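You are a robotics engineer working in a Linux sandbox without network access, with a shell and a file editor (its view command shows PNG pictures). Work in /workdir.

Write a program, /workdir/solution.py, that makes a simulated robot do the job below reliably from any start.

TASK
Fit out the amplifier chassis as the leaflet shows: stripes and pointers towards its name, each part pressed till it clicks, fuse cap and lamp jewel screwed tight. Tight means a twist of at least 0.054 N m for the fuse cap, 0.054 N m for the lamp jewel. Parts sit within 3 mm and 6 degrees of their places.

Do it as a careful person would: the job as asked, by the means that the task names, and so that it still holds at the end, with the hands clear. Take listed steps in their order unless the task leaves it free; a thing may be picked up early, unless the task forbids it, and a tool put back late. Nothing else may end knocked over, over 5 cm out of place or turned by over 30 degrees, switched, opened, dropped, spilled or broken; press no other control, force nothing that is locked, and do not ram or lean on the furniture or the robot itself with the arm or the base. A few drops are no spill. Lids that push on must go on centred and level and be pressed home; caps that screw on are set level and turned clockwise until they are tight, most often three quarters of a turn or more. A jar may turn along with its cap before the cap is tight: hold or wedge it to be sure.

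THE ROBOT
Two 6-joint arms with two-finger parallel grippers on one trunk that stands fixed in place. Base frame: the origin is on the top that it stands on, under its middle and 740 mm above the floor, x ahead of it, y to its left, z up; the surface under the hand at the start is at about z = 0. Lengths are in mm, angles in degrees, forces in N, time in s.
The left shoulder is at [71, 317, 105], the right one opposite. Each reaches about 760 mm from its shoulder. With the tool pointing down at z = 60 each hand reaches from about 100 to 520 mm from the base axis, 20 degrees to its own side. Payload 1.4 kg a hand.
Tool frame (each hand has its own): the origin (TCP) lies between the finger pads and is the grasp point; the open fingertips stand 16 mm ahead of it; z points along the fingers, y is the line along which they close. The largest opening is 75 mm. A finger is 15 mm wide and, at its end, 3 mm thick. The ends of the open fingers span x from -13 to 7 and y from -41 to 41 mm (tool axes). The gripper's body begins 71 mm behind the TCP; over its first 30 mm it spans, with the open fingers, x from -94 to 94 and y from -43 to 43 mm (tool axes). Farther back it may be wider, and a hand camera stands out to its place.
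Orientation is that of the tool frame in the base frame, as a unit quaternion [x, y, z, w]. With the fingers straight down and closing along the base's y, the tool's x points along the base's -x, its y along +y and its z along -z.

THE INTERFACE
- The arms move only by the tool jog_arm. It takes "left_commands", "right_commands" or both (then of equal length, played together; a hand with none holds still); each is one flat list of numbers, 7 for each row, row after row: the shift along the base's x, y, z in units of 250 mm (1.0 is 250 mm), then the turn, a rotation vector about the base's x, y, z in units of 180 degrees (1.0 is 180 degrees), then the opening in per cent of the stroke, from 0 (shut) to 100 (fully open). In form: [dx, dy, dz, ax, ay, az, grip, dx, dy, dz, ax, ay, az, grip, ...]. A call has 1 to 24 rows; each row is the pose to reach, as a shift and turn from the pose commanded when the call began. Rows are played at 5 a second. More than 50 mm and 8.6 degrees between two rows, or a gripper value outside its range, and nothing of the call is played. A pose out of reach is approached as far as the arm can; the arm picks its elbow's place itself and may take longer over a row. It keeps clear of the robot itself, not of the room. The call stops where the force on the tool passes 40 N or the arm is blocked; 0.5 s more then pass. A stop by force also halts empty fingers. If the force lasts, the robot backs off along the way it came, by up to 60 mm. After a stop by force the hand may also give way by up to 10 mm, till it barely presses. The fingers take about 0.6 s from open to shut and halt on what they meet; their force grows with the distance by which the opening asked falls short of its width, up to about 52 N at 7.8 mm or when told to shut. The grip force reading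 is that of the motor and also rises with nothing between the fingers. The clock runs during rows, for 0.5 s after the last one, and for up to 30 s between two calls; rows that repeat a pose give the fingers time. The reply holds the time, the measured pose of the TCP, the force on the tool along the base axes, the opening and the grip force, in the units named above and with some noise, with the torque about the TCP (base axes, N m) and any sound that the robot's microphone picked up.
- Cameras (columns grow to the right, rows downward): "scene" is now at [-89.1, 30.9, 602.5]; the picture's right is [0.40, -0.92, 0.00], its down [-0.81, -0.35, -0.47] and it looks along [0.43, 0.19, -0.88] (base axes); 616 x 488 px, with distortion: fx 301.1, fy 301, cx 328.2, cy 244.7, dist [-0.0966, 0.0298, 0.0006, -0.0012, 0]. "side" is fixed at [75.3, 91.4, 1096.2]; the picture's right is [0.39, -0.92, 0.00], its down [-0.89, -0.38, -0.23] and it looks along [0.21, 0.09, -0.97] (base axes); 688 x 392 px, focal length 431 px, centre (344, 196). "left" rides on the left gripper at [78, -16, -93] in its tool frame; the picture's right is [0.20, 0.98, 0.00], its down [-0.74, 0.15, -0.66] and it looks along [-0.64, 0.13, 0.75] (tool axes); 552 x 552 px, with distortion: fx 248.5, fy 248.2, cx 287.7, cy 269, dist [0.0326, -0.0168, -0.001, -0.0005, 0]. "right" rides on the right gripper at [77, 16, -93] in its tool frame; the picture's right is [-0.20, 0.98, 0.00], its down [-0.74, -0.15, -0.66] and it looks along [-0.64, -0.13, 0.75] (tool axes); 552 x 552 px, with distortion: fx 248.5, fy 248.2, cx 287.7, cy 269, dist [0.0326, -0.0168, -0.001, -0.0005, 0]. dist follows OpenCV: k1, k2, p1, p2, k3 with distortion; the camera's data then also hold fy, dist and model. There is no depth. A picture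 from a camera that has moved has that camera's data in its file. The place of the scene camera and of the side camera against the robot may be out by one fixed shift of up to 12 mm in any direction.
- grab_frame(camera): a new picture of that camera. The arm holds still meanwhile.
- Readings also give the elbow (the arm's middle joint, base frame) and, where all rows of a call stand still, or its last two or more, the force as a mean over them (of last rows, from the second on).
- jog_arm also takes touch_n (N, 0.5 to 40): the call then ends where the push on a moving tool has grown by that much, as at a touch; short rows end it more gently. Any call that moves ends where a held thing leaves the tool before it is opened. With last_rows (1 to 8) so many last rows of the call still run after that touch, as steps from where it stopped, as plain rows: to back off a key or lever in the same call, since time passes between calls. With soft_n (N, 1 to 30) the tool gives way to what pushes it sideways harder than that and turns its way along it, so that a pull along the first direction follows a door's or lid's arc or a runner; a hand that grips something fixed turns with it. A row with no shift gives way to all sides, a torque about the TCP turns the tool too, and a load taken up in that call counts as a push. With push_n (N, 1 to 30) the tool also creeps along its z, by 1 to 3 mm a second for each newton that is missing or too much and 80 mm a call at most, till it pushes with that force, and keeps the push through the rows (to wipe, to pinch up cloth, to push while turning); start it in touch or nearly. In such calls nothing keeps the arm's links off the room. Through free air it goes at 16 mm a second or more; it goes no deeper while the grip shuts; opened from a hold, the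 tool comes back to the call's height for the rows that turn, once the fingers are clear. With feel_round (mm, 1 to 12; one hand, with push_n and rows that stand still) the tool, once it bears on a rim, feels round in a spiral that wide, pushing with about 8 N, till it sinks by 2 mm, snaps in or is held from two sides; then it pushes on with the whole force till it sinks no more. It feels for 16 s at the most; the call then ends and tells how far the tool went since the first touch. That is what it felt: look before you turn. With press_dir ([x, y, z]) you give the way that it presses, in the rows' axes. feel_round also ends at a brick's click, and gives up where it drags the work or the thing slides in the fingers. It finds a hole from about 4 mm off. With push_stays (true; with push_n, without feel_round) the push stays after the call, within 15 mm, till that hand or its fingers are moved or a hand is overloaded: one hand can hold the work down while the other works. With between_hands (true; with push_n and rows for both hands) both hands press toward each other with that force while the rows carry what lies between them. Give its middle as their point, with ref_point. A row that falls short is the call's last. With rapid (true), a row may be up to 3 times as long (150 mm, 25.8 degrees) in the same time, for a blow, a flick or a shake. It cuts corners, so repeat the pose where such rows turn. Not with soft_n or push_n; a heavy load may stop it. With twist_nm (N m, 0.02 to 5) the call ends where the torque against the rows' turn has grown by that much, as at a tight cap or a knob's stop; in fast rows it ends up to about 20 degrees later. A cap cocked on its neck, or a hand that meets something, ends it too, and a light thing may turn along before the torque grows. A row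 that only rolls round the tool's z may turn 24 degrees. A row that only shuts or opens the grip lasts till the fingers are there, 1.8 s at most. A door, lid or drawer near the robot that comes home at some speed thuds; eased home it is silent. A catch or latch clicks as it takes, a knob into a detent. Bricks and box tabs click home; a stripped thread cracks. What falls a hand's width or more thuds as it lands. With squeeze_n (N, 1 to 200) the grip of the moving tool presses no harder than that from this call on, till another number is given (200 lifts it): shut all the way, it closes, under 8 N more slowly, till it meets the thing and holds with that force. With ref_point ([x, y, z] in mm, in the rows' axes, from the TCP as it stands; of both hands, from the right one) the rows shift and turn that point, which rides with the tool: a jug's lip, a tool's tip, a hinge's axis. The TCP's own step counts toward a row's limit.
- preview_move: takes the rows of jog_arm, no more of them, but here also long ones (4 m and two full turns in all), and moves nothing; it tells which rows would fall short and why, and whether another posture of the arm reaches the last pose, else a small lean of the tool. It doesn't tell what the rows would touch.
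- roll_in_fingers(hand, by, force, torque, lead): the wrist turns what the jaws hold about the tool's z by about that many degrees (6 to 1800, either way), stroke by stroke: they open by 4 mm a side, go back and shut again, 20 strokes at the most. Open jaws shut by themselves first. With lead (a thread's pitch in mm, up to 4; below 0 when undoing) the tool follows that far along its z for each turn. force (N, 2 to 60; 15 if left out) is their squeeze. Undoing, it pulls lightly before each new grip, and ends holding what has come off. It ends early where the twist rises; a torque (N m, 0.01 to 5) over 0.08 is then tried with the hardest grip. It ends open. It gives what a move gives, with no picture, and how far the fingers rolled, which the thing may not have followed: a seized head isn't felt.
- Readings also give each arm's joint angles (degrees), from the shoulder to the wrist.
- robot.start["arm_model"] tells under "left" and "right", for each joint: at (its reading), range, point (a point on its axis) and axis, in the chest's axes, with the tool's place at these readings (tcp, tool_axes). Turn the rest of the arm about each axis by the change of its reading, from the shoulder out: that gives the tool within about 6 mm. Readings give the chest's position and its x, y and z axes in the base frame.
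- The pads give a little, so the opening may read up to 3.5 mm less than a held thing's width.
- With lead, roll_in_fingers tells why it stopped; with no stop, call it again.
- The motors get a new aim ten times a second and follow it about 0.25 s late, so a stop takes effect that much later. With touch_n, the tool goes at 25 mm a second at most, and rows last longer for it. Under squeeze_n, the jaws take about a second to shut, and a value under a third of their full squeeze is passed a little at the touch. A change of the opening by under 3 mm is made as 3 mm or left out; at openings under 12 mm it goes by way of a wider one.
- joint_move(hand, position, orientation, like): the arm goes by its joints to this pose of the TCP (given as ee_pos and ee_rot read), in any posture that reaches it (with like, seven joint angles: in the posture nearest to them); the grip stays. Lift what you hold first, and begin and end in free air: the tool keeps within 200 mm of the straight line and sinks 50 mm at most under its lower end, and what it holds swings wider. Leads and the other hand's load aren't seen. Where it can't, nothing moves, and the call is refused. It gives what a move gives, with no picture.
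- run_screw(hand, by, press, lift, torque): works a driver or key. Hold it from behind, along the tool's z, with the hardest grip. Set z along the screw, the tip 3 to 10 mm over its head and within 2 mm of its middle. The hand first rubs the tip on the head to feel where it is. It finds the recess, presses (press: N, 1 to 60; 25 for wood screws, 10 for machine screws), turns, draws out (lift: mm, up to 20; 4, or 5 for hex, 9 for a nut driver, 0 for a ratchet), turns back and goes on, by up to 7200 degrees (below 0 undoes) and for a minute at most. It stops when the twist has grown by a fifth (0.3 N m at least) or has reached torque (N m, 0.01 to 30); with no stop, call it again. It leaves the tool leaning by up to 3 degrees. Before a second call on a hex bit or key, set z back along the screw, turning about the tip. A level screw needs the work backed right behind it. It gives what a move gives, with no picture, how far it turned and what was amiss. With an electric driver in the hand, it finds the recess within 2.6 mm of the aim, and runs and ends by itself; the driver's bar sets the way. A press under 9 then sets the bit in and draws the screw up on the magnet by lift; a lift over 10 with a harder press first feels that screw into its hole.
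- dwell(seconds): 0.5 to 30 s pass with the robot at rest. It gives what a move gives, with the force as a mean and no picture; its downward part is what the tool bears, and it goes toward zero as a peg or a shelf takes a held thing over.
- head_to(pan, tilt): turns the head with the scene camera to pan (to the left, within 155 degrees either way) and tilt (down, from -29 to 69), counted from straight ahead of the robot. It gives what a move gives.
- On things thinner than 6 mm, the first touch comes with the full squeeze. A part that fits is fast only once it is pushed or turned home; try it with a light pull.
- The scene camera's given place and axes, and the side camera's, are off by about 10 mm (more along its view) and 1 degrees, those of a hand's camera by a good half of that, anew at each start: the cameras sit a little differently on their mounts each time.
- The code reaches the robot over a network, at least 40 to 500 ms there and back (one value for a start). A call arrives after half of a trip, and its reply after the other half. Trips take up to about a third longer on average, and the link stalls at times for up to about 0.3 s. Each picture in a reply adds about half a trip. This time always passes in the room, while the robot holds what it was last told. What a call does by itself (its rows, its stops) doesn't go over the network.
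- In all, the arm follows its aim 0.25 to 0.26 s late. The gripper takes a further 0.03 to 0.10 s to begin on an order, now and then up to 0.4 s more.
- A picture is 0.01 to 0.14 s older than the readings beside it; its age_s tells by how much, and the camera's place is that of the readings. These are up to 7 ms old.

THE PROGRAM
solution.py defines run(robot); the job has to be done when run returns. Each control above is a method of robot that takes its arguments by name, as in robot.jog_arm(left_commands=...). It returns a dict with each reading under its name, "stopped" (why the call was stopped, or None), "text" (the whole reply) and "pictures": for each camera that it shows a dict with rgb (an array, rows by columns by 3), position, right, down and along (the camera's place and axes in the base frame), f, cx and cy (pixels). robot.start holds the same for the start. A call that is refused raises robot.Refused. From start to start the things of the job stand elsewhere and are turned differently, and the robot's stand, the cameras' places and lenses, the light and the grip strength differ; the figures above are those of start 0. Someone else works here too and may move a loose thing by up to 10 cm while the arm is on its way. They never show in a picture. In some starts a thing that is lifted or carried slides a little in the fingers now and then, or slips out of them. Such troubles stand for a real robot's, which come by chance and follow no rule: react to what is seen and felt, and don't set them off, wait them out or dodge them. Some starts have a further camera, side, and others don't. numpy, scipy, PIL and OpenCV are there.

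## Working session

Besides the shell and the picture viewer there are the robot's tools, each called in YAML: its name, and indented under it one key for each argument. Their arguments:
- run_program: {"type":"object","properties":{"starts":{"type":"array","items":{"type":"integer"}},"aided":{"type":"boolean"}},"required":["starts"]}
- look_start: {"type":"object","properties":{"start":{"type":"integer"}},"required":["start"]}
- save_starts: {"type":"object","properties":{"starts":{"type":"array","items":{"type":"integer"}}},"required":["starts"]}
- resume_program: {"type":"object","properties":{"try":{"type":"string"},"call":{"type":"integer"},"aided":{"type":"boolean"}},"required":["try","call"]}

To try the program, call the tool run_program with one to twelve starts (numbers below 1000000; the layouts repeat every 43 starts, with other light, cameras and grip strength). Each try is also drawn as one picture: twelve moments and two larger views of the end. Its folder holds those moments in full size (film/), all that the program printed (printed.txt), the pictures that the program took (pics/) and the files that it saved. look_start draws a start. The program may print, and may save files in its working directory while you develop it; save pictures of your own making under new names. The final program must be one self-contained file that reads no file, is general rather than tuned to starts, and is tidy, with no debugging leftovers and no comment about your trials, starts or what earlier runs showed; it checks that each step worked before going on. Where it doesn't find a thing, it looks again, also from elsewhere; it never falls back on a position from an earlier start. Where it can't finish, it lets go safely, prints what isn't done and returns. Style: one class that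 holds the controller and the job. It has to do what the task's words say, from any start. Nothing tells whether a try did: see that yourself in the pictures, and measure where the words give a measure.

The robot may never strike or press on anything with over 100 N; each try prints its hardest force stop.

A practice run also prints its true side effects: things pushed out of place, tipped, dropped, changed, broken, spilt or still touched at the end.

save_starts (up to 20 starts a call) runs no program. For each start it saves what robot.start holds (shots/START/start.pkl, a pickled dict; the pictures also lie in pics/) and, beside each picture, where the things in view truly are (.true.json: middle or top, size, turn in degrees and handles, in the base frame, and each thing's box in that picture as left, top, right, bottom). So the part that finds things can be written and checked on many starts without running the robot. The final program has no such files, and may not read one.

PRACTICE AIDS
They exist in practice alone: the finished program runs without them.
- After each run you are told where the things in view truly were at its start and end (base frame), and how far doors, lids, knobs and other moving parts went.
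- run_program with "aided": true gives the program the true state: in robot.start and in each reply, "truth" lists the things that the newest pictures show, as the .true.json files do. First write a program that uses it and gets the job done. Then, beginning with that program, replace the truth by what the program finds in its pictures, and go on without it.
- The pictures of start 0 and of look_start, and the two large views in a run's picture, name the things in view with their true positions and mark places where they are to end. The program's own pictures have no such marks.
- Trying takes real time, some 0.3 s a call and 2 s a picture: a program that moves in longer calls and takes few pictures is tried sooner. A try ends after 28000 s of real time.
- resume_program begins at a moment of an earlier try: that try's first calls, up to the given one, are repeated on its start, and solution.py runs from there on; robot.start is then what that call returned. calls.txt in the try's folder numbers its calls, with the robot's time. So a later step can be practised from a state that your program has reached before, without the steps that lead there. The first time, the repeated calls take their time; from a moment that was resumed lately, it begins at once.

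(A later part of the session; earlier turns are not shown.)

```bash
cd /workdir; cat src/j_job.py
```

```text
    # ------------------------------------------------------------ the job

    def lay_out(self):
        """Lists the parts, their holders and their seats, the seats in the leaflet's order."""
        shapes = {name: make_shape(((0, 0), (radius, 0), (radius, height), (0, height)), (height,))
                  for name, (radius, height) in FIXTURES.items()}

        def fixture(name, x, y, z):
            return name and SimpleNamespace(name=name, kind=shapes[name], local=shift(x, y, z), sunk=0)

        for kind in self.kinds.values():
            for x, y, z in kind.seats:
                self.seats.append(make_spot("chassis", shift(x, y, z), kind.stem, fixture(kind.socket, x, y, 0), kind))
            for tray, x, y, z in kind.slots:
                holder = fixture(kind.holder, x, y, TRAY_FLOOR)
                slot = make_spot(tray, shift(x, y, z), TRAY_FLOOR + holder.kind.height + 1 - z if holder else 0, holder)
                self.holders += [slot] if holder else []
                self.parts.append(SimpleNamespace(kind=kind, slot=slot, pose=None, turn_known=False, lost_at=[], rejected=[], tried=[]))

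    def spot_chassis(self):
        """The chassis' rough pose from the scene camera; the head looks round if it doesn't show at once."""
        score, chassis = self.find_chassis(self.grab("scene"))
        for pan, tilt in product((20, 45, -10, 70, -40), (60, 50)):
            if score < 0.37:
                self.take_reply(self.robot.head_to(pan=pan, tilt=tilt))
                score, chassis = max((score, chassis), self.find_chassis(self.grab("scene")), key=lambda found: found[0])
        return chassis

    def survey(self):
        """Finds the chassis, calibrates both arms on it and finds the parts that are in their places on the trays."""
        self.forget()
        chassis = self.spot_chassis()
        self.set_landmark("chassis", chassis)
        for hand, side in HANDS.items():
            self.set_landmark(hand, chassis @ shift(0, -side * TRAY_OFFSET, -CHASSIS_TOP))
        self.lay_out()
        self.unseen = [carry(chassis, box_points(*box, top, top, 1.3)) for *box, top in UNSEEN]
        for hand in HANDS:
            self.hand_view(hand)
            self.rise(hand, 45)
        views = []
        for hand, point, distance in SURVEY:
            for _ in range(3):
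                try:
                    views.append(self.look_at(hand, carry(self.chassis, [point])[0], distance, views[-3:]))
                    break
                except Setback as setback:
                    print(setback)
        self.anchor_again(views)
        if any(sum(view.marks for view in views if view.hand == hand) < 8 for hand in HANDS):
            raise Setback("the hands' cameras do not find the chassis")
        self.unseen = []
        near = lambda part: [view for view in views if view.hand == part.slot.landmark][-5:]
        for part in self.parts:
            part.pose = self.where(part.slot)
            self.note_support(part)
        for part in self.parts:
            if not self.measure(part, near(part), 0.36):
                self.lose(part)
        self.surveyed = True
        for part in self.parts:
            if part.pose is None:
                self.locate(part, near(part))

    def open_seats(self):
        """The empty seats of the first of the leaflet's steps that isn't done; within a step their order is free."""
        steps = ([seat for seat in self.seats if seat.kind.name in names and not seat.done] for names in LEAFLET)
        return next(filter(None, steps), [])

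    def loose_parts(self):
        return [part for part in self.parts if not is_seated(part)]

    def advance(self, seats):
        """Makes one move towards filling one of these seats."""
        self.recover()
        for part in self.loose_parts():
            if part.pose is None:
                self.locate(part)
        for part in self.loose_parts():
            if any(part.kind is seat.kind for seat in seats) and is_upright(part.pose):
                if part.spot and part.spot.final and part.kind.screwed:
                    return self.screw(part)
                if part.kind.pointed and not part.inspected:
                    part.inspected = True
                    self.inspect(part)
        move = self.choose_move(seats)
        if move is None:
            for part in self.loose_parts():
                if part.kind is seats[0].kind:
                    part.rejected += [middle(part)] if part.trusted else []
                    self.lose(part)
            raise Setback(f"no hand can bring a {seats[0].kind.name} to its place")
        self.pick(move)
        self.put(move.hand, move.spot, move.yaw, move.retreat)
        self.check(move.part, move.hand)

    def check(self, part, hand):
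        """Looks whether a part that was just let go has stayed, unless a click has told so."""
        if not (is_seated(part) and part.kind.push):
            self.take_reply(self.robot.dwell(seconds=0.5))
            if not self.measure(part, [self.steady_view(hand)]) and not is_seated(part):
                self.lose(part)
                raise Setback(f"a {part.kind.name} did not stay where it was put")

    def unseat(self):
        """Notes that a part has come out of its seat again: the one that is nearest to a hand."""
        seated = [part for part in self.parts if part.kind.push and is_seated(part)]
        if seated:
            part = min(seated, key=lambda part: min(np.linalg.norm((part.pose - self.tool(hand))[:2, 3]) for hand in HANDS))
            part.spot.done = False
            self.lose(part)

    def recover(self):
        """After a setback: draws the hands clear, and puts down what they still hold."""
        for hand in HANDS:
            part = self.held[hand]
            if part is not None and not self.holds(hand):
                self.held[hand], part.pose = None, self.tool(hand) @ part.in_hand
                self.lose(part)
            self.back_out(hand)
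            if self.held[hand] is not None:
                self.set_aside(hand)

    def persist(self, action, finished, tries):
        """Repeats an action till it has done its work; setbacks make the plans vary."""
        for _ in range(tries):
            if finished():
                break
            try:
                action()
                self.doubt /= 2
            except Exception as setback:
                print(setback)
                self.doubt = min(self.doubt + 1.5, 8)
                for side in HANDS if self.surveyed else ():
                    self.set_landmark(side, self.place(side))
        return finished()

    def withdraw(self):
        self.recover()
        for hand in HANDS:
            self.travel(hand, PARKED)

    def fit_out(self):
        filled = lambda: sum(seat.done for seat in self.seats)
        for count in range(filled() + 1, len(self.seats) + 1):
            if not self.persist(lambda: self.advance(self.open_seats()), lambda: filled() >= count, MOST_MOVES):
                break
        self.persist(self.withdraw, lambda: all(map(self.is_parked, HANDS)) and not any(self.held.values()), 6)

    def work(self):
        if not self.persist(self.survey, lambda: self.surveyed, 3):
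            print("the chassis was not found, so nothing is fitted")
            return
        self.fit_out()
        missing = [seat.kind.name for seat in self.seats if not seat.done]
        print("not fitted: " + ", ".join(missing) if missing else "the chassis is fitted out")
```

```bash
cd /workdir; cat src/b_const.py src/d_class.py
```

```text
# ---------------------------------------------------------------- the robot (mm, degrees)

OPEN = 75.0
TCP_OFFSET = (44.0, 0.0, 166.3)
# Calibration of an arm: six joint offsets, the step from the camera's nominal tool frame to the
# true one, how far joints 2 to 5 sag for each metre of lever that the hand's weight has, the base's step.
CALIBRATION_MEAN = np.array([0.0] * 12 + [0.9, 0.9, 5.4, 3.3] + [0.0, 0.0, 0.0, 0.0, -0.8])
CALIBRATION_SPREAD = np.array([2.0] * 6 + [5.0] * 3 + [0.6] * 3 + [0.5, 0.6, 1.5, 1.5] + [12.0] * 3 + [0.5, 0.6])
# What the calibration leaves unexplained at the TCP, mostly play in the joints.
WOBBLE = np.array([0.6, 0.6, 0.4, 0.2, 0.2, 0.2])
# A fading shake of all joints leaves them in the middle of their friction.
SHAKE = np.outer([0.6, 0.6, -0.5, -0.5, 0.4, 0.4, -0.3, -0.3, 0.2, 0.2, -0.1, -0.1, 0, 0], [1, 1, -1, 1, 1, 1])
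# A slight wobble of all joints lets a part that is being lowered find its socket.
DITHER = np.array([0.3, 0.3, -0.4, 0.7, 0.6, 0.4])
# How far each joint gives way (degrees for each N m).
GIVE = np.degrees(1 / np.array([80, 80, 80, 10, 10, 10]))
# Outline of the finger on the camera's side and of the other one: tool x, depth behind the pad, tool z.
FINGER_OUTLINES = (
    np.array([(-53.4, 2.5, -37.9), (-17.5, 0, 1), (-4.9, 0, 15.2), (5.4, 0, 15), (5, 2.9, 16.8),
              (5.3, 7.8, -11.2), (5.1, 25, -51.9)]),
    np.array([(-53.9, 2.4, -37.5), (-18.1, 0, 2), (-5.6, 0, 16), (4.6, 0, 16.1), (5.6, 2.4, 16),
              (5.6, 7.3, -11.2), (5.5, 22.6, -47.8), (4.2, 24.4, -59.8)]))
FINGER_ROOT = np.array([(6, 0, -17), (6, 4, -63), (6, 27, -63), (-62, 3, -57)])
# Cuts through a finger: tool z, its far edge's x, its thickness at the near and at the far edge.
FINGER_CUTS = np.array([(16, -5, 3, 3), (2, -18, 6, 4), (-14, -30, 9, 6), (-26, -42, 14, 9), (-38, -57, 20, 14),
                        (-45, -76, 23, 20), (-48, -94, 25, 24), (-62, -94, 27, 25)])
# The fingers' rail, the camera's boom, the camera and the wrist: from and to along tool x, y and z.
HAND_BOXES = ((-94, 8, -43, 43, -80, -56), (-16, 60, -22, 22, -108, -88), (60, 96, -34, 34, -112, -72),
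              (-125, 37, -81, 81, -195, -137))
PALM = ((-94, 0, -56), (8, 0, -56), (8, 0, -88), (60, 0, -88), (60, 0, -72), (96, 0, -72))
# The plate under an arm: from and to along x and y.
BASE_PLATE = (-45, 45, -110, 110)
AZIMUTHS = np.arange(0, 360, 10)
FINGER_GAP = 12.0
PARKED = np.array([-70.0, -15.0, 95.0, 70.0, 90.0, 0.0])

# ---------------------------------------------------------------- the map of heights

MAP_CORNER = np.array([-300.0, -1000.0])
MAP_CELL = 2.0
MAP_SHAPE = (650, 1000)
MARGINS = np.array([0, 2, 4, 6, 10, 14, 20, 28])

# ---------------------------------------------------------------- the chassis (origin: middle of its top)

CHASSIS_TOP = 50.0
MARK_PITCH = 0.5
# Pin holes of a socket: radius of their ring, radius of a hole, their angles.
PIN_RINGS = {"octal": (8.73, 1.3, 22.5 + 45 * np.arange(8)), "noval": (5.95, 1.0, 36 * np.arange(-4, 5))}
# Names and sockets that a camera finds its place by: what, where, width, height.
MARKS = (
    ("FILTER", (43.0, 31.27, 0), 30.7, 6.6), ("FILTER", (43.0, -30.7, 0), 30.7, 6.6),
    ("RECT", (-28.92, 107.6, 0), 23.6, 6.3), ("POWER", (-28.83, 40.05, 0), 31.2, 6.2),
    ("POWER", (-28.83, -27.9, 0), 31.2, 6.2), ("FUSE 2A", (-24.85, -83.02, 0), 31.0, 5.6),
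    ("PILOT", (-36.9, -128.2, 0), 25.6, 6.4), ("PRE 1", (-91.03, 122.76, 0), 25.8, 6.5),
    ("PRE 2", (-90.87, 70.04, 0), 25.4, 6.5), ("PRE 3", (-90.9, 17.9, 0), 25.0, 6.4),
    ("GAIN", (-90.9, -31.7, 0), 21.2, 6.2), ("TONE", (-90.85, -77.45, 0), 23.8, 6.4),
    ("LEVEL", (-90.87, -123.9, 0), 29.0, 6.6),
    *(("octal", (x, y, 14), 22, 21) for x, y in ((72, 31), (72, -31), (0, 108), (0, 40), (0, -28))),
    *(("noval", (-70, y, 11), 17, 16) for y in (122, 70, 18)))

# The chassis' box and transformers, the trays and the bin beside them: from and to along x and y, top.
FURNITURE = ((-109, 109, -148, 148, 0), (42, 102, 72, 142, 56), (42, 102, -142, -72, 56), (-170, 160, -760, -462, 25))
TRAY_HALF = (129.8, 135.1)
TRAY_OFFSET = 310.0
TRAY_FLOOR = 5.0
TRAY_RIM = 12.7
TRAY_EDGE = 2.0
# The chassis' colour in units of the trays' grey.
CHASSIS_SHADE = 0.83
# Sockets and holders: radius and height.
FIXTURES = {"octal": (17.4, 13.3), "noval": (11, 11), "ring": (9, 12.3), "post": (6.8, 20), "lamp": (6.5, 17),
            "shaft": (3, 15)}

class AmplifierFitter:
    """The controller of both arms and the job that they do."""

    def __init__(self, robot):
        self.robot = robot
        self.reply = robot.start
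        self.base, self.limits, self.mount = {}, {}, {}
        for hand in HANDS:
            model = robot.start["arm_model"][hand]
            self.base[hand] = np.add(robot.start["chest position"], [*model["point"][0][:2], model["point"][1][2]])
            self.limits[hand] = np.delete(model["range"], 2, 0).T
        self.read = {hand: self.read_pose(hand) for hand in HANDS}
        self.aim = dict(self.read)
        self.trim = {hand: np.zeros(6) for hand in HANDS}
        self.opening = dict.fromkeys(HANDS, OPEN)
        self.held = dict.fromkeys(HANDS)
        self.mark_pictures = [mark_picture(name, width, height) for name, _, width, height in MARKS]
        self.kinds = {name: make_kind(name, facts) for name, facts in KINDS.items()}
        self.rng = np.random.default_rng(0)
        self.clicked, self.doubt = False, 0.0
        self.forget()

    def forget(self):
        """Clears all that the cameras have told."""
        self.calibration = {hand: CALIBRATION_MEAN.copy() for hand in HANDS}
        self.greys = {hand: [] for hand in HANDS}
        self.finger_fix, self.fixes, self.landmark, self.places = {}, [], {}, []
        self.parts, self.seats, self.holders, self.unseen = [], [], [], []
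        self.surveyed = False

    def place(self, name):
        """Pose of the chassis or of the tray on a hand's side."""
        return self.places[self.landmark[name]]

    @property
    def chassis(self):
        return self.place("chassis")

    # ------------------------------------------------------------ kinematics

    def links(self, hand, joints):
        """Frames of shoulder, elbow, wrist pitch, wrist yaw and tool for joint angles (... x 6)."""
        side = HANDS[hand]
        q = np.moveaxis(joints, -1, 0)
        shoulder = shift(*self.base[hand]) @ turn("z", side * q[0]) @ shift(20, 0, 0) @ turn("y", q[1])
        elbow = shoulder @ shift(0, 0, 264) @ turn("y", q[2])
        pitch = elbow @ shift(-60, 0, 245) @ turn("y", q[3])
        yaw = pitch @ shift(0, 0, 74) @ turn("x", side * (q[4] - 90))
        return shoulder, elbow, pitch, yaw, yaw @ turn("z", side * q[5]) @ shift(*TCP_OFFSET)

    def solve(self, hand, tool):
        """Joint angles at which an ideal arm has this tool pose; NaN where it is too far away."""
        side = HANDS[hand]
        wrist = tool[..., :3, 3] - tool[..., :3, :3] @ TCP_OFFSET - self.base[hand]
        swing = heading(wrist)
        local = turn("z", -swing) @ tool
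        pitch = np.arctan2(local[..., 0, 2], local[..., 2, 2]) % (2 * np.pi)
        out = np.hypot(wrist[..., 0], wrist[..., 1]) - 20 - 74 * np.sin(pitch)
        up = wrist[..., 2] - 74 * np.cos(pitch)
        forearm = np.hypot(60, 245)
        cosine = (out ** 2 + up ** 2 - 264 ** 2 - forearm ** 2) / (2 * 264 * forearm)
        bend = np.arccos(np.where(np.abs(cosine) < 1, cosine, np.nan))
        shoulder = np.arctan2(out, up) - np.arctan2(forearm * np.sin(bend), 264 + forearm * cosine)
        elbow = bend + np.arctan2(60, 245)
        yaw = np.pi / 2 - side * np.arcsin(np.clip(local[..., 1, 2], -1, 1))
        roll = side * np.arctan2(local[..., 1, 0], local[..., 1, 1])
        return np.degrees(np.stack([side * np.radians(swing), shoulder, elbow, pitch - shoulder - elbow, yaw, roll], -1))

    def levers(self, hand, joints, point):
        """The torque (N m) in each joint for each newton that acts downward on a point of the tool."""
        shoulder, elbow, pitch, yaw, tool = self.links(hand, joints)
        point = (tool[..., :3, :3] * np.asarray(point)[..., None, :]).sum(-1) + tool[..., :3, 3]
        torques = [(np.cross(point - frame[..., :3, 3], [0, 0, -1e-3]) * frame[..., :3, axis]).sum(-1)
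                   for frame, axis in ((shoulder, 1), (elbow, 1), (pitch, 1), (yaw, 0), (yaw, 2))]
        return np.stack([0 * torques[0], *torques], -1) * [1, 1, 1, 1, HANDS[hand], HANDS[hand]]

    def strain(self, hand, joints, pushing):
        """Which share of the allowed lead a push takes that aims at other joint angles than the arm has."""
        gap = inverse(self.links(hand, joints)[-1]) @ self.links(hand, pushing)[-1]
        angle = np.degrees(np.arccos(np.clip((np.trace(gap, axis1=-2, axis2=-1) - 2) / 2, -1, 1)))
        return np.maximum(np.linalg.norm(gap[..., :3, 3], axis=-1) / MOST_LEAD[0], angle / MOST_LEAD[1])

    def joint_errors(self, hand, joints, calibration):
        """By how much the joints truly stand beyond what they read."""
        return calibration[:6] + self.levers(hand, joints, (-44, 0, -86)) * [0, *calibration[12:16], 0]

    def true_tool(self, hand, joints, calibration=None):
        calibration = self.calibration[hand] if calibration is None else calibration
        tool = self.links(hand, joints + self.joint_errors(hand, joints, calibration))[-1]
        return self.base_step(hand, calibration) @ tool

    def base_step(self, hand, calibration):
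        lean = turn("x", calibration[19]) @ turn("y", calibration[20])
        pivot = self.base[hand] + [300, 0, 0]
        return shift(*pivot + calibration[16:19]) @ lean @ shift(*-pivot)

    def joints_for(self, hand, tool):
        """Joint readings at which the tool truly has this pose."""
        ideal = self.solve(hand, inverse(self.base_step(hand, self.calibration[hand])) @ tool)
        joints = ideal - self.calibration[hand][:6]
        for _ in range(2):
            joints = ideal - self.joint_errors(hand, joints, self.calibration[hand])
        return joints

    def joint_range(self, hand):
        """The readings between which the joints may be told to stand and truly can."""
        offsets = self.calibration[hand][:6]
        return self.limits[hand] - [offsets.clip(None, 0), offsets.clip(0)]

    def joint_room(self, hand, joints):
        """Degrees to the nearest end of a joint; a nearly straight elbow counts as one."""
        low, high = self.joint_range(hand)
        room = np.minimum(np.minimum(joints - low, high - joints).min(-1), (joints[..., 2] - 30) / 2)
        return np.nan_to_num(room, nan=-99.0)

    def joints(self, hand):
        return self.solve(hand, self.read[hand])

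    def tool(self, hand):
        return self.true_tool(hand, self.joints(hand))

    def camera_mount(self, hand, calibration=None):
        calibration = self.calibration[hand] if calibration is None else calibration
        return inverse(to_pose(calibration[6:12])) @ self.mount[hand]

    # ------------------------------------------------------------ moving

    def read_pose(self, hand):
        pose = self.links(hand, np.delete(self.reply[hand + "_joint angles"], 2))[-1]
        pose[:3, 3] = self.reply[hand + "_ee_pos"]
        return pose

    def take_reply(self, reply):
        self.reply = reply
        self.read = {hand: self.read_pose(hand) for hand in HANDS}
        for sound in re.findall("snap|click|pop", "".join(re.findall("heard:.*", reply["text"]))):
            if sound == "pop" and not (self.clicked and any(self.held.values())):
                self.unseat()
            self.clicked = sound != "pop"
        return reply

    def play(self, hand, joints, **options):
        """Plays rows of joint readings."""
        poses = self.links(hand, np.array(joints) + self.trim[hand])[-1]
        if not np.isfinite(poses).all():
            raise Setback(f"the {hand} arm does not reach that far")
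        for first in range(0, len(poses), 24):
            rows, aim = poses[first:first + 24], self.aim[hand]
            turns = Rotation.from_matrix(rows[:, :3, :3] @ aim[:3, :3].T).as_rotvec() / np.pi
            grip = np.full((len(rows), 1), 100 * self.opening[hand] / OPEN)
            commands = np.hstack([(rows[:, :3, 3] - aim[:3, 3]) / 250, turns, grip]).ravel().tolist()
            try:
                reply = self.take_reply(self.robot.jog_arm(**{hand + "_commands": commands}, **options))
            except self.robot.Refused as refusal:
                raise Setback(f"a move of the {hand} arm was refused: {refusal}") from None
            self.aim[hand] = rows[-1]
            short = re.search(r"out of reach.*?row (\d+)(.*short by ([\d.]+) mm)?", reply["text"])
            if reply["stopped"]:
                self.aim[hand] = self.read[hand]
                raise Setback(f"the {hand} arm was stopped: {reply['stopped']}")
            if short:
                before, wanted = [aim, *rows][int(short[1]) - 1:int(short[1]) + 1]
                step = to_step(inverse(before) @ wanted)
                reached = 1 - float(short[3] or 0) / (np.linalg.norm(step[:3]) + 1e-6)
                self.aim[hand] = before @ to_pose(step * max(reached, 0))
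                raise Setback(f"the {hand} arm fell short: {short[0]}")

    def aimed_joints(self, hand):
        """The joint angles that the arm is told to hold."""
        return self.solve(hand, self.aim[hand]) - self.trim[hand]

    def spaced(self, hand, path, stride):
        """Rows along a path of joint angles that are at most a stride (mm) and 7 degrees apart and ease in and out."""
        fine = np.concatenate([np.linspace(a, b, 40, endpoint=False) for a, b in zip(path, path[1:])] + [path[-1:]])
        poses = self.links(hand, fine)[-1]
        steps = to_step(inverse(poses[:-1]) @ poses[1:])
        cost = np.maximum(np.linalg.norm(steps[:, :3], axis=1) / stride, np.linalg.norm(steps[:, 3:], axis=1) / 7)
        cost = np.concatenate([[0], np.cumsum(cost + 1e-9)])
        ease = np.minimum(1, np.minimum(np.arange(1, 200), 3) / 3)
        count = int(np.ceil(cost[-1])) + 2
        pace = np.minimum(ease[:count], ease[:count][::-1]) if count < 200 else np.ones(count)
        marks = np.cumsum(pace) / pace.sum() * cost[-1]
        return np.stack([np.interp(marks, cost, column) for column in fine.T], 1)

    def straight(self, hand, start, goal):
        """Joint readings along the straight line between two true tool poses."""
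        step = to_step(inverse(start) @ goal)
        return self.joints_for(hand, start @ to_pose(np.linspace(0, 1, 7)[:, None] * step))

    def follow(self, hand, path, stride=30):
        rows = self.spaced(hand, np.vstack([self.aimed_joints(hand), path]), stride)
        self.play(hand, [*rows, rows[-1]])

    def glide(self, hand, goal, stride=15):
        """Moves the tool straight to a true pose."""
        start = self.true_tool(hand, self.aimed_joints(hand))
        path = self.straight(hand, start, goal)[1:]
        if not np.isfinite(path).all():
            raise Setback(f"the {hand} arm does not reach that far")
        self.follow(hand, path, stride)

    def settle(self, hand, tolerance=0.9):
        """Shakes off the joints' friction and makes up for a load, so that the free tool stands where it should."""
        joints, trim, gaps = self.aimed_joints(hand), self.trim[hand], []
        for _ in range(3):
            self.play(hand, joints + SHAKE)
            gaps.append((self.read[hand] - self.links(hand, joints)[-1])[:3, 3] * [1, 1, 0.5])
            if np.linalg.norm(gaps[-1]) < tolerance:
                return
            self.trim[hand] = self.trim[hand] + (joints - self.joints(hand)) * (1 if np.linalg.norm(gaps[-1]) > 3 else 0.6)
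        stuck = np.linalg.norm(np.mean(gaps[1:], 0))
        if stuck > 1.3:
            self.trim[hand] = trim
            self.follow(hand, [joints])
        if stuck > 2.8:
            raise Setback(f"the {hand} hand is caught on something")

    def set_opening(self, hand, opening, **options):
        self.opening[hand] = float(np.clip(opening, 0, OPEN))
        self.play(hand, [self.aimed_joints(hand)] * 3, **options)
        return self.reply[hand + "_opening"]
```

```bash
cd /workdir; cat src/e_plan.py src/h_move.py
```

```text
    # ------------------------------------------------------------ keeping clear

    def leaflet(self, pitch):
        """Points on the leaflet that leans behind the chassis."""
        points = box_points(185, 345, -330, 220, 0, 0, pitch)
        points[:, 2] = np.minimum((points[:, 0] - 175) * 2.2, 280) - CHASSIS_TOP
        return carry(self.chassis, points)

    def things(self, without):
        """Clouds of points on all that is known to stand on the table, apart from some parts."""
        clouds = [self.leaflet(1.3), *(carry(self.chassis, box_points(*box, top, top, 1.3)) for *box, top in FURNITURE)]
        for spot in self.seats + self.holders:
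            if spot.fixture:
                clouds.append(carry(self.fixture_pose(spot), spot.fixture.kind.cloud))
        for tray in map(self.place, HANDS):
            x, y = TRAY_HALF
            floor = box_points(-x, x, -y, y, TRAY_FLOOR, TRAY_FLOOR, 1.3)
            floor[(np.abs(floor[:, :2]) > (x - 7, y - 7)).any(1), 2] = TRAY_RIM
            clouds.append(carry(tray, floor))
        for part in self.parts:
            if part.pose is not None and all(part is not other for other in (*without, *self.held.values())):
                clouds.append(carry(part.pose, part.kind.cloud))
        return clouds

    def obstacles(self, hand, without=()):
        """Height layers of everything that this hand must keep clear of."""
        clouds = [*self.things(without), *self.unseen, turned_points([(55, 700), (0, 700)], 1.3)]
        for other, base in self.base.items():
            radius, height = (62, 150) if other == hand else (100, 450)
            clouds.append(turned_points([(radius, height), (0, height)], 1.3) + [*base[:2], 0])
            clouds.append(box_points(*BASE_PLATE, 8, 8, 1.3) + [*base[:2], 0])
        return height_layers(clouds)

    def hand_points(self, hand):
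        """Points on the hand and on what it holds, in the tool frame."""
        part = self.held[hand]
        if part is None:
            return gripper_points(self.opening[hand])
        return np.vstack([gripper_points(self.reply[hand + "_opening"]), carry(part.in_hand, part.kind.hull)])

    def route(self, hand, goal, layers):
        """Joint angles along a way to a goal that keeps well clear, or None."""
        start, points = self.aimed_joints(hand), self.hand_points(hand)
        ends = clearance(layers, self.true_tool(hand, np.array([start, goal])), points)
        low, high = self.joint_range(hand)
        best = (np.inf, None, -99)
        for count, wildness in ((1, 0.0), (60, 0.5), (120, 1.0), (240, 1.6), (300, 1.0), (300, 2.2)):
            lift = np.array([0, -14, -4, -4, 0, 0]) * self.rng.uniform(0, 2, (count, 2, 1))
            noise = self.rng.normal(size=(count, 2, 6)) * [4, 4, 9, 9, 4, 8]
            shares = np.sort(self.rng.uniform(-0.3, 1.3, (count, 2, 1)).clip(0, 1), 1)
            vias = np.clip(start + shares * (goal - start) + wildness * (lift + noise), low + 3, high - 3)
            vias[..., 2] = np.maximum(vias[..., 2], 36)
            paths = np.concatenate([np.tile(start, (count, 1, 1)), vias, np.tile(goal, (count, 1, 1))], 1)
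            steps = np.diff(paths, axis=1)
            share = (np.arange(12)[:, None] + 0.5) / 12
            room = clearance(layers, self.true_tool(hand, paths[:, :3, None] + steps[:, :, None] * share), points)
            lengths = np.linalg.norm(steps * [6, 6, 5, 4, 3, 1.5], axis=-1)
            risk = np.where(room < 0, 200 - 10 * room, (1 - room / MARGINS[-1]) ** 2 * 30)
            costs = ((lengths + 5) * (1 + risk.mean(-1))).sum(1)
            k = costs.argmin()
            if costs[k] < best[0]:
                best = (costs[k], paths[k, 1:], room[k].min())
            if best[2] >= (MARGINS[-1] if count == 1 else min(20, *ends)):
                break
        return best[1] if best[2] >= min(4, *ends) else None

    def travel(self, hand, goal, layers=None):
        """Takes the arm through free air to these joint angles, the other arm out of its way."""
        other = self.other(hand)
        if not np.isfinite(goal).all():
            raise Setback(f"the {hand} arm does not reach that far")
        if not np.array_equal(goal, PARKED) and not self.is_parked(other):
            self.travel(other, PARKED)
        if self.held[hand] is None:
            self.trim[hand] = np.zeros(6)
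        path = self.route(hand, goal, self.obstacles(hand) if layers is None else layers)
        if path is None:
            raise Setback(f"no free way for the {hand} arm")
        self.follow(hand, path, 35)

    def is_parked(self, hand):
        return np.abs(self.joints(hand) - PARKED).max() < 5

    def other(self, hand):
        return next(other for other in HANDS if other != hand)

    def rise(self, hand, height):
        """Lifts the hand straight up, as far as the arm reaches."""
        start = self.true_tool(hand, self.aimed_joints(hand))
        goals = shift(0, 0, np.linspace(0, height, 13)) @ start
        within = np.cumprod(self.joint_room(hand, self.joints_for(hand, goals[1:])) > 0.5).sum()
        if within:
            self.glide(hand, goals[within])

    def back_out(self, hand):
        """Draws the hand straight out of a tight place: up, or if it is empty also back along its fingers."""
        start = self.true_tool(hand, self.aimed_joints(hand))
        ways = unit([0, 0, 1] - np.outer([0] if self.held[hand] else [0, 1, 9], start[:3, 2]))
        goals = shift(*np.multiply.outer(ways.T, np.arange(0, 90, 6))) @ start
        room = clearance(self.obstacles(hand), goals, self.hand_points(hand)).clip(None, 10)
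        within = np.cumprod(self.joint_room(hand, self.joints_for(hand, goals)) > 0.5, 1)
        room = np.where(within, room, room[:, :1] - 1)
        way = room.sum(1).argmax()
        if room[way].argmax():
            self.glide(hand, goals[way, room[way].argmax()], 8)

    def look_at(self, hand, point, distance, earlier=(), without=(), side=None):
        """Takes a view of a point from about this distance: from a given side, or from elsewhere than the earlier views."""
        count = 5000
        uniform = lambda low, high: self.rng.uniform(low, high, count)
        swing = heading(np.asarray(point) - self.base[hand])
        tools = (turn("z", swing + uniform(-25, 25)) @ turn("y", 180 - uniform(-10, 50)) @ turn("x", uniform(-25, 25))
                 @ turn("z", uniform(-110, 110)))
        ranges = distance * uniform(0.85, 1.0) ** self.rng.choice([1, -1, -4], count)
        aside = uniform(-1, 1)
        sights = (turn("y", -uniform(8, 30)) @ turn("x", 15 * aside))[:, :3, 2] * ranges[:, None]
        mount = self.camera_mount(hand)[:3, 3]
        tools[:, :3, 3] = point - np.einsum("nij,nj->ni", tools[:, :3, :3], mount + sights)
        joints = self.joints_for(hand, tools)
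        usable = self.joint_room(hand, joints) > 3
        tools, joints, ranges, aside = tools[usable], joints[usable], ranges[usable], aside[usable]
        layers = self.obstacles(hand)
        room = clearance(layers, tools, self.hand_points(hand))
        rays = unit(carry(tools, [mount])[:, 0] - point)
        line = point + rays[:, None] * np.linspace(25, distance * 0.8, 20)[:, None]
        blocking = self.obstacles(hand, without)[2] if without else layers[2]
        apart = lambda way: np.degrees(np.arccos((rays @ unit(way)).clip(-1, 1)))
        cost = (((apart([0, 0, 1]) - 28 if side is None else apart(side)) / 12) ** 2 + (np.log(ranges / distance) / 0.2) ** 2
                + 0.5 * aside ** 2 + (MARGINS[-1] - room) / 5 + (line[..., 2] < blocking[map_cells(line)]).sum(1)
                + np.linalg.norm((joints - self.joints(hand)) * [1, 1, 1, 1, 1, 0.5], axis=1) / 60)
        for view in earlier:
            cost += (12 if side is None else 3) * np.exp(-(apart(view.pose[:3, 3] - point) / 28) ** 2)
        cost[room < 14] = np.inf
        if not np.isfinite(cost).any():
            raise Setback(f"the {hand} camera finds no place to look from")
        self.travel(hand, joints[cost.argmin()], layers)
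        self.take_reply(self.robot.dwell(seconds=0.5))
        return self.steady_view(hand)

    # ------------------------------------------------------------ choosing a move

    def where(self, spot):
        """Pose of a part that is at home in a spot."""
        return self.place(spot.landmark) @ spot.local

    def fixture_pose(self, spot):
        return self.place(spot.landmark) @ spot.fixture.local

    def grasp_costs(self, hand, kind, grasps, pose, layers, rise, push=0.0):
        """What each grasp of a part at this pose costs; infinite if it can't be made.

        The hand comes and goes along its fingers, the part goes straight up or down by the rise."""
        tools = pose @ grasps.tool
        costs = np.full(tools.shape[:2], np.inf)
        near = (tools[..., 2, 2] < 0.2) & (carry(tools, kind.hand[::7])[..., 2].min(-1) > 0)
        near[near] = self.joint_room(hand, self.joints_for(hand, tools[near])) > 1.5
        tools, style = tools[near], np.nonzero(near)[0]
        stations = np.stack([*(tools @ shift(0, 0, -share * grasps.retreat[style]) for share in (0, 0.5, 1)),
                             shift(0, 0, rise / 2) @ tools, shift(0, 0, rise) @ tools], 1)
        joints = self.joints_for(hand, stations)
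        room, strain = self.joint_room(hand, joints).min(1), 0
        if push:
            pushing = joints[:, 0] + (push + 6) * GIVE * self.levers(hand, joints[:, 0], inverse(grasps.tool[near])[:, :3, 3])
            camera = carry(self.links(hand, pushing)[-1], box_points(*HAND_BOXES[2], 35)) - self.base[hand]
            room, strain = np.minimum(room, self.joint_room(hand, pushing)), self.strain(hand, joints[:, 0], pushing)
            room[(np.linalg.norm(camera[..., :2], axis=-1).min(1) < 62) | (strain > 1.05)] = -1
        margin = np.where(room > 1.5, MARGINS[-1], -99.0)
        for k, points in enumerate([kind.hand, *[gripper_points(kind.opening)] * 2, kind.hand, kind.hand]):
            margin[margin >= 0] = np.minimum(margin[margin >= 0], clearance(layers, stations[margin >= 0, k], points))
        cost = 10 / (1 + margin.clip(0) / 1.5) + 4 / (1 + room.clip(0) / 4) + grasps.cost[style] + 5 * strain ** 3
        costs[near] = np.where(margin >= 0, cost + self.doubt * self.rng.uniform(size=len(cost)), np.inf)
        return costs

    def has_room(self, kind, spot, layers):
        """Whether a part fits into a spot and can be lowered into it."""
        pose = self.where(spot)
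        body = carry(pose, kind.hull)
        body = body[(kind.hull[:, 2] > spot.sunk + 4) & (body[:, 2] > self.ground(pose[None, :3, 3])[0] + 6)]
        return not len(body) or clearance(layers, np.eye(4), body) >= 2

    def free_spots(self, part, layers, poses):
        """Some bare places, well apart, where a part could rest in one of these poses."""
        spots, lying = [], len(poses) > 1
        grid = carry(self.chassis, level_grid((-30, 30, 0), 160, 480, 10).reshape(-1, 3))
        grid[:, 2] = self.ground(grid)
        bare = layers[-1][map_cells(grid)] < grid[:, 2] + MARGINS[-1] + 1
        for step in MARGINS[-1] * turn("z", np.arange(0, 360, 45))[:, :3, 0]:
            bare &= self.ground(grid + step) == grid[:, 2]
        grid = grid[bare]
        near = part.pose[:3, 3] if lying else (part.pose[:3, 3] + self.chassis[:3, 3]) / 2
        for _ in range(7 if lying else 14):
            if not len(grid):
                break
            point = grid[np.linalg.norm(grid - near, axis=1).argmin()]
            grid = grid[np.linalg.norm(grid - point, axis=1) > 65]
            spots += [make_spot("chassis", inverse(self.chassis) @ shift(*point) @ pose) for pose in poses]
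        return spots

    def stands(self, part, layers):
        """The spots in which a part can stand for a while."""
        if part.kind.holder is None:
            spots = self.free_spots(part, layers, [np.eye(4)])
        else:
            spots = [holder for holder in self.holders if suits(holder, part)]
        return [spot for spot in spots if self.has_room(part.kind, spot, layers)]

    def berths(self, part, layers, pose):
        """The spots in which a part can be laid down in a pose, whichever way it then points."""
        spots = self.free_spots(part, layers, turn("z", np.arange(0, 360, 30)) @ pose)
        return [spot for spot in spots if self.has_room(part.kind, spot, layers)]

    def plan_move(self, part, seat):
        """The first of the moves that take a part to a seat best, directly or by way of other spots, or None."""
        kind, count = part.kind, len(AZIMUTHS)
        ways = kind.grasps if is_upright(part.pose) else kind.side_grasps
        layers = {hand: self.obstacles(hand, [part]) for hand in HANDS}

        def costs(pose, sunk, push=0.0):
            return np.array([self.grasp_costs(hand, kind, ways, pose, layers[hand], sunk + RISE, push) for hand in HANDS])

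        def stop(spot, grasps, onward):
            return SimpleNamespace(spot=spot, grasps=grasps, onward=onward)

        here = costs(part.pose, part.sunk)
        for tried in part.tried:
            gaps = inverse(tried) @ part.pose @ ways.tool
            here += FAILED * ((np.linalg.norm(gaps[..., :3, 3], axis=-1) < 10) & (np.trace(gaps, axis1=-2, axis2=-1) > 3.9))
        onward = np.where((AZIMUTHS == 0) | (not (kind.pointed and seat.final)), 0.0, np.inf)
        blind = BLIND * ways.blind * (seat.final and kind.holder is not None)
        stops = [stop(seat, costs(self.where(seat), seat.sunk, kind.push * seat.final) + blind, onward)]
        if kind.socket and not self.has_room(kind, seat, layers["left"]) or not np.isfinite(here).any():
            return None
        best = None
        for detours in range(4):
            if detours:
                spots = self.stands(part, layers["left"])
                if detours > 1 and not is_upright(part.pose):
                    spots = self.berths(part, layers["left"], kind.lying)
                for spot, later in product(spots, [list(stops)]):
                    grasps, onward = costs(self.where(spot), spot.sunk), np.full(count, np.inf)
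                    for after in later if np.isfinite(grasps).any() else ():
                        moves = turn_costs(grasps, after.grasps).min((0, 1, 2))
                        onward = np.minimum(onward, turn_costs(moves, after.onward).min(0) + DETOUR)
                    stops.append(stop(spot, grasps, onward))
            for option in stops:
                if option.spot.final and kind.pointed and not part.turn_known:
                    continue
                onward = option.onward
                if kind.pointed and not part.turn_known:
                    onward = onward.min() + is_upright(part.pose) * 10 * (1 - np.cos(np.radians(AZIMUTHS)))
                totals = turn_costs(here, option.grasps) + onward + 1e-3 * np.abs(wrapped(AZIMUTHS))
                if totals.min() < (best.cost if best else np.inf):
                    hand, style, azimuth, swing = np.unravel_index(totals.argmin(), totals.shape)
                    best = SimpleNamespace(
                        cost=totals.min(), part=part, hand=list(HANDS)[hand], grasp=ways.tool[style, azimuth],
                        retreat=ways.retreat[style], spot=option.spot, yaw=AZIMUTHS[swing])
            if best and best.cost < 14 + 30 * detours:
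                break
        return best

    def choose_move(self, seats):
        """The best next move towards filling one of these seats, or None."""
        moves, wanted = [], []
        for part in sorted(self.loose_parts(), key=lambda part: not is_upright(part.pose)):
            seat = next((seat for seat in seats if seat.kind is part.kind), None)
            if seat and (is_upright(part.pose) or not moves):
                wanted.append(part)
                moves += filter(None, [self.plan_move(part, seat)])
        move = min(moves, key=lambda move: move.cost, default=None)
        if move is None or move.cost > AWKWARD:
            return self.make_room(move.part if move else wanted[0], move is None) or move
        return move

    def make_room(self, blocked, desperate):
        """A move that takes a neighbour out of the way of a part, or None."""
        def effort(without):
            return min(self.grasp_costs(hand, blocked.kind, blocked.kind.side_grasps, blocked.pose,
                                        self.obstacles(hand, without), RISE).min() for hand in HANDS)

        gap = lambda point: np.linalg.norm((point - middle(blocked))[:2])
        neighbours = [part for part in self.loose_parts() if part is not blocked and gap(middle(part)) < 140]
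        efforts, now = [effort([blocked, part]) for part in neighbours], effort([blocked])
        for k in np.lexsort(([gap(middle(part)) for part in neighbours], efforts)):
            if desperate or efforts[k] < now - 3:
                part = neighbours[k]
                spots = self.stands(part, self.obstacles("left", [part]))
                moves = [self.plan_move(part, spot) for spot in spots if gap(self.where(spot)[:3, 3]) > 140]
                if any(moves):
                    return min(filter(None, moves), key=lambda move: move.cost)
```

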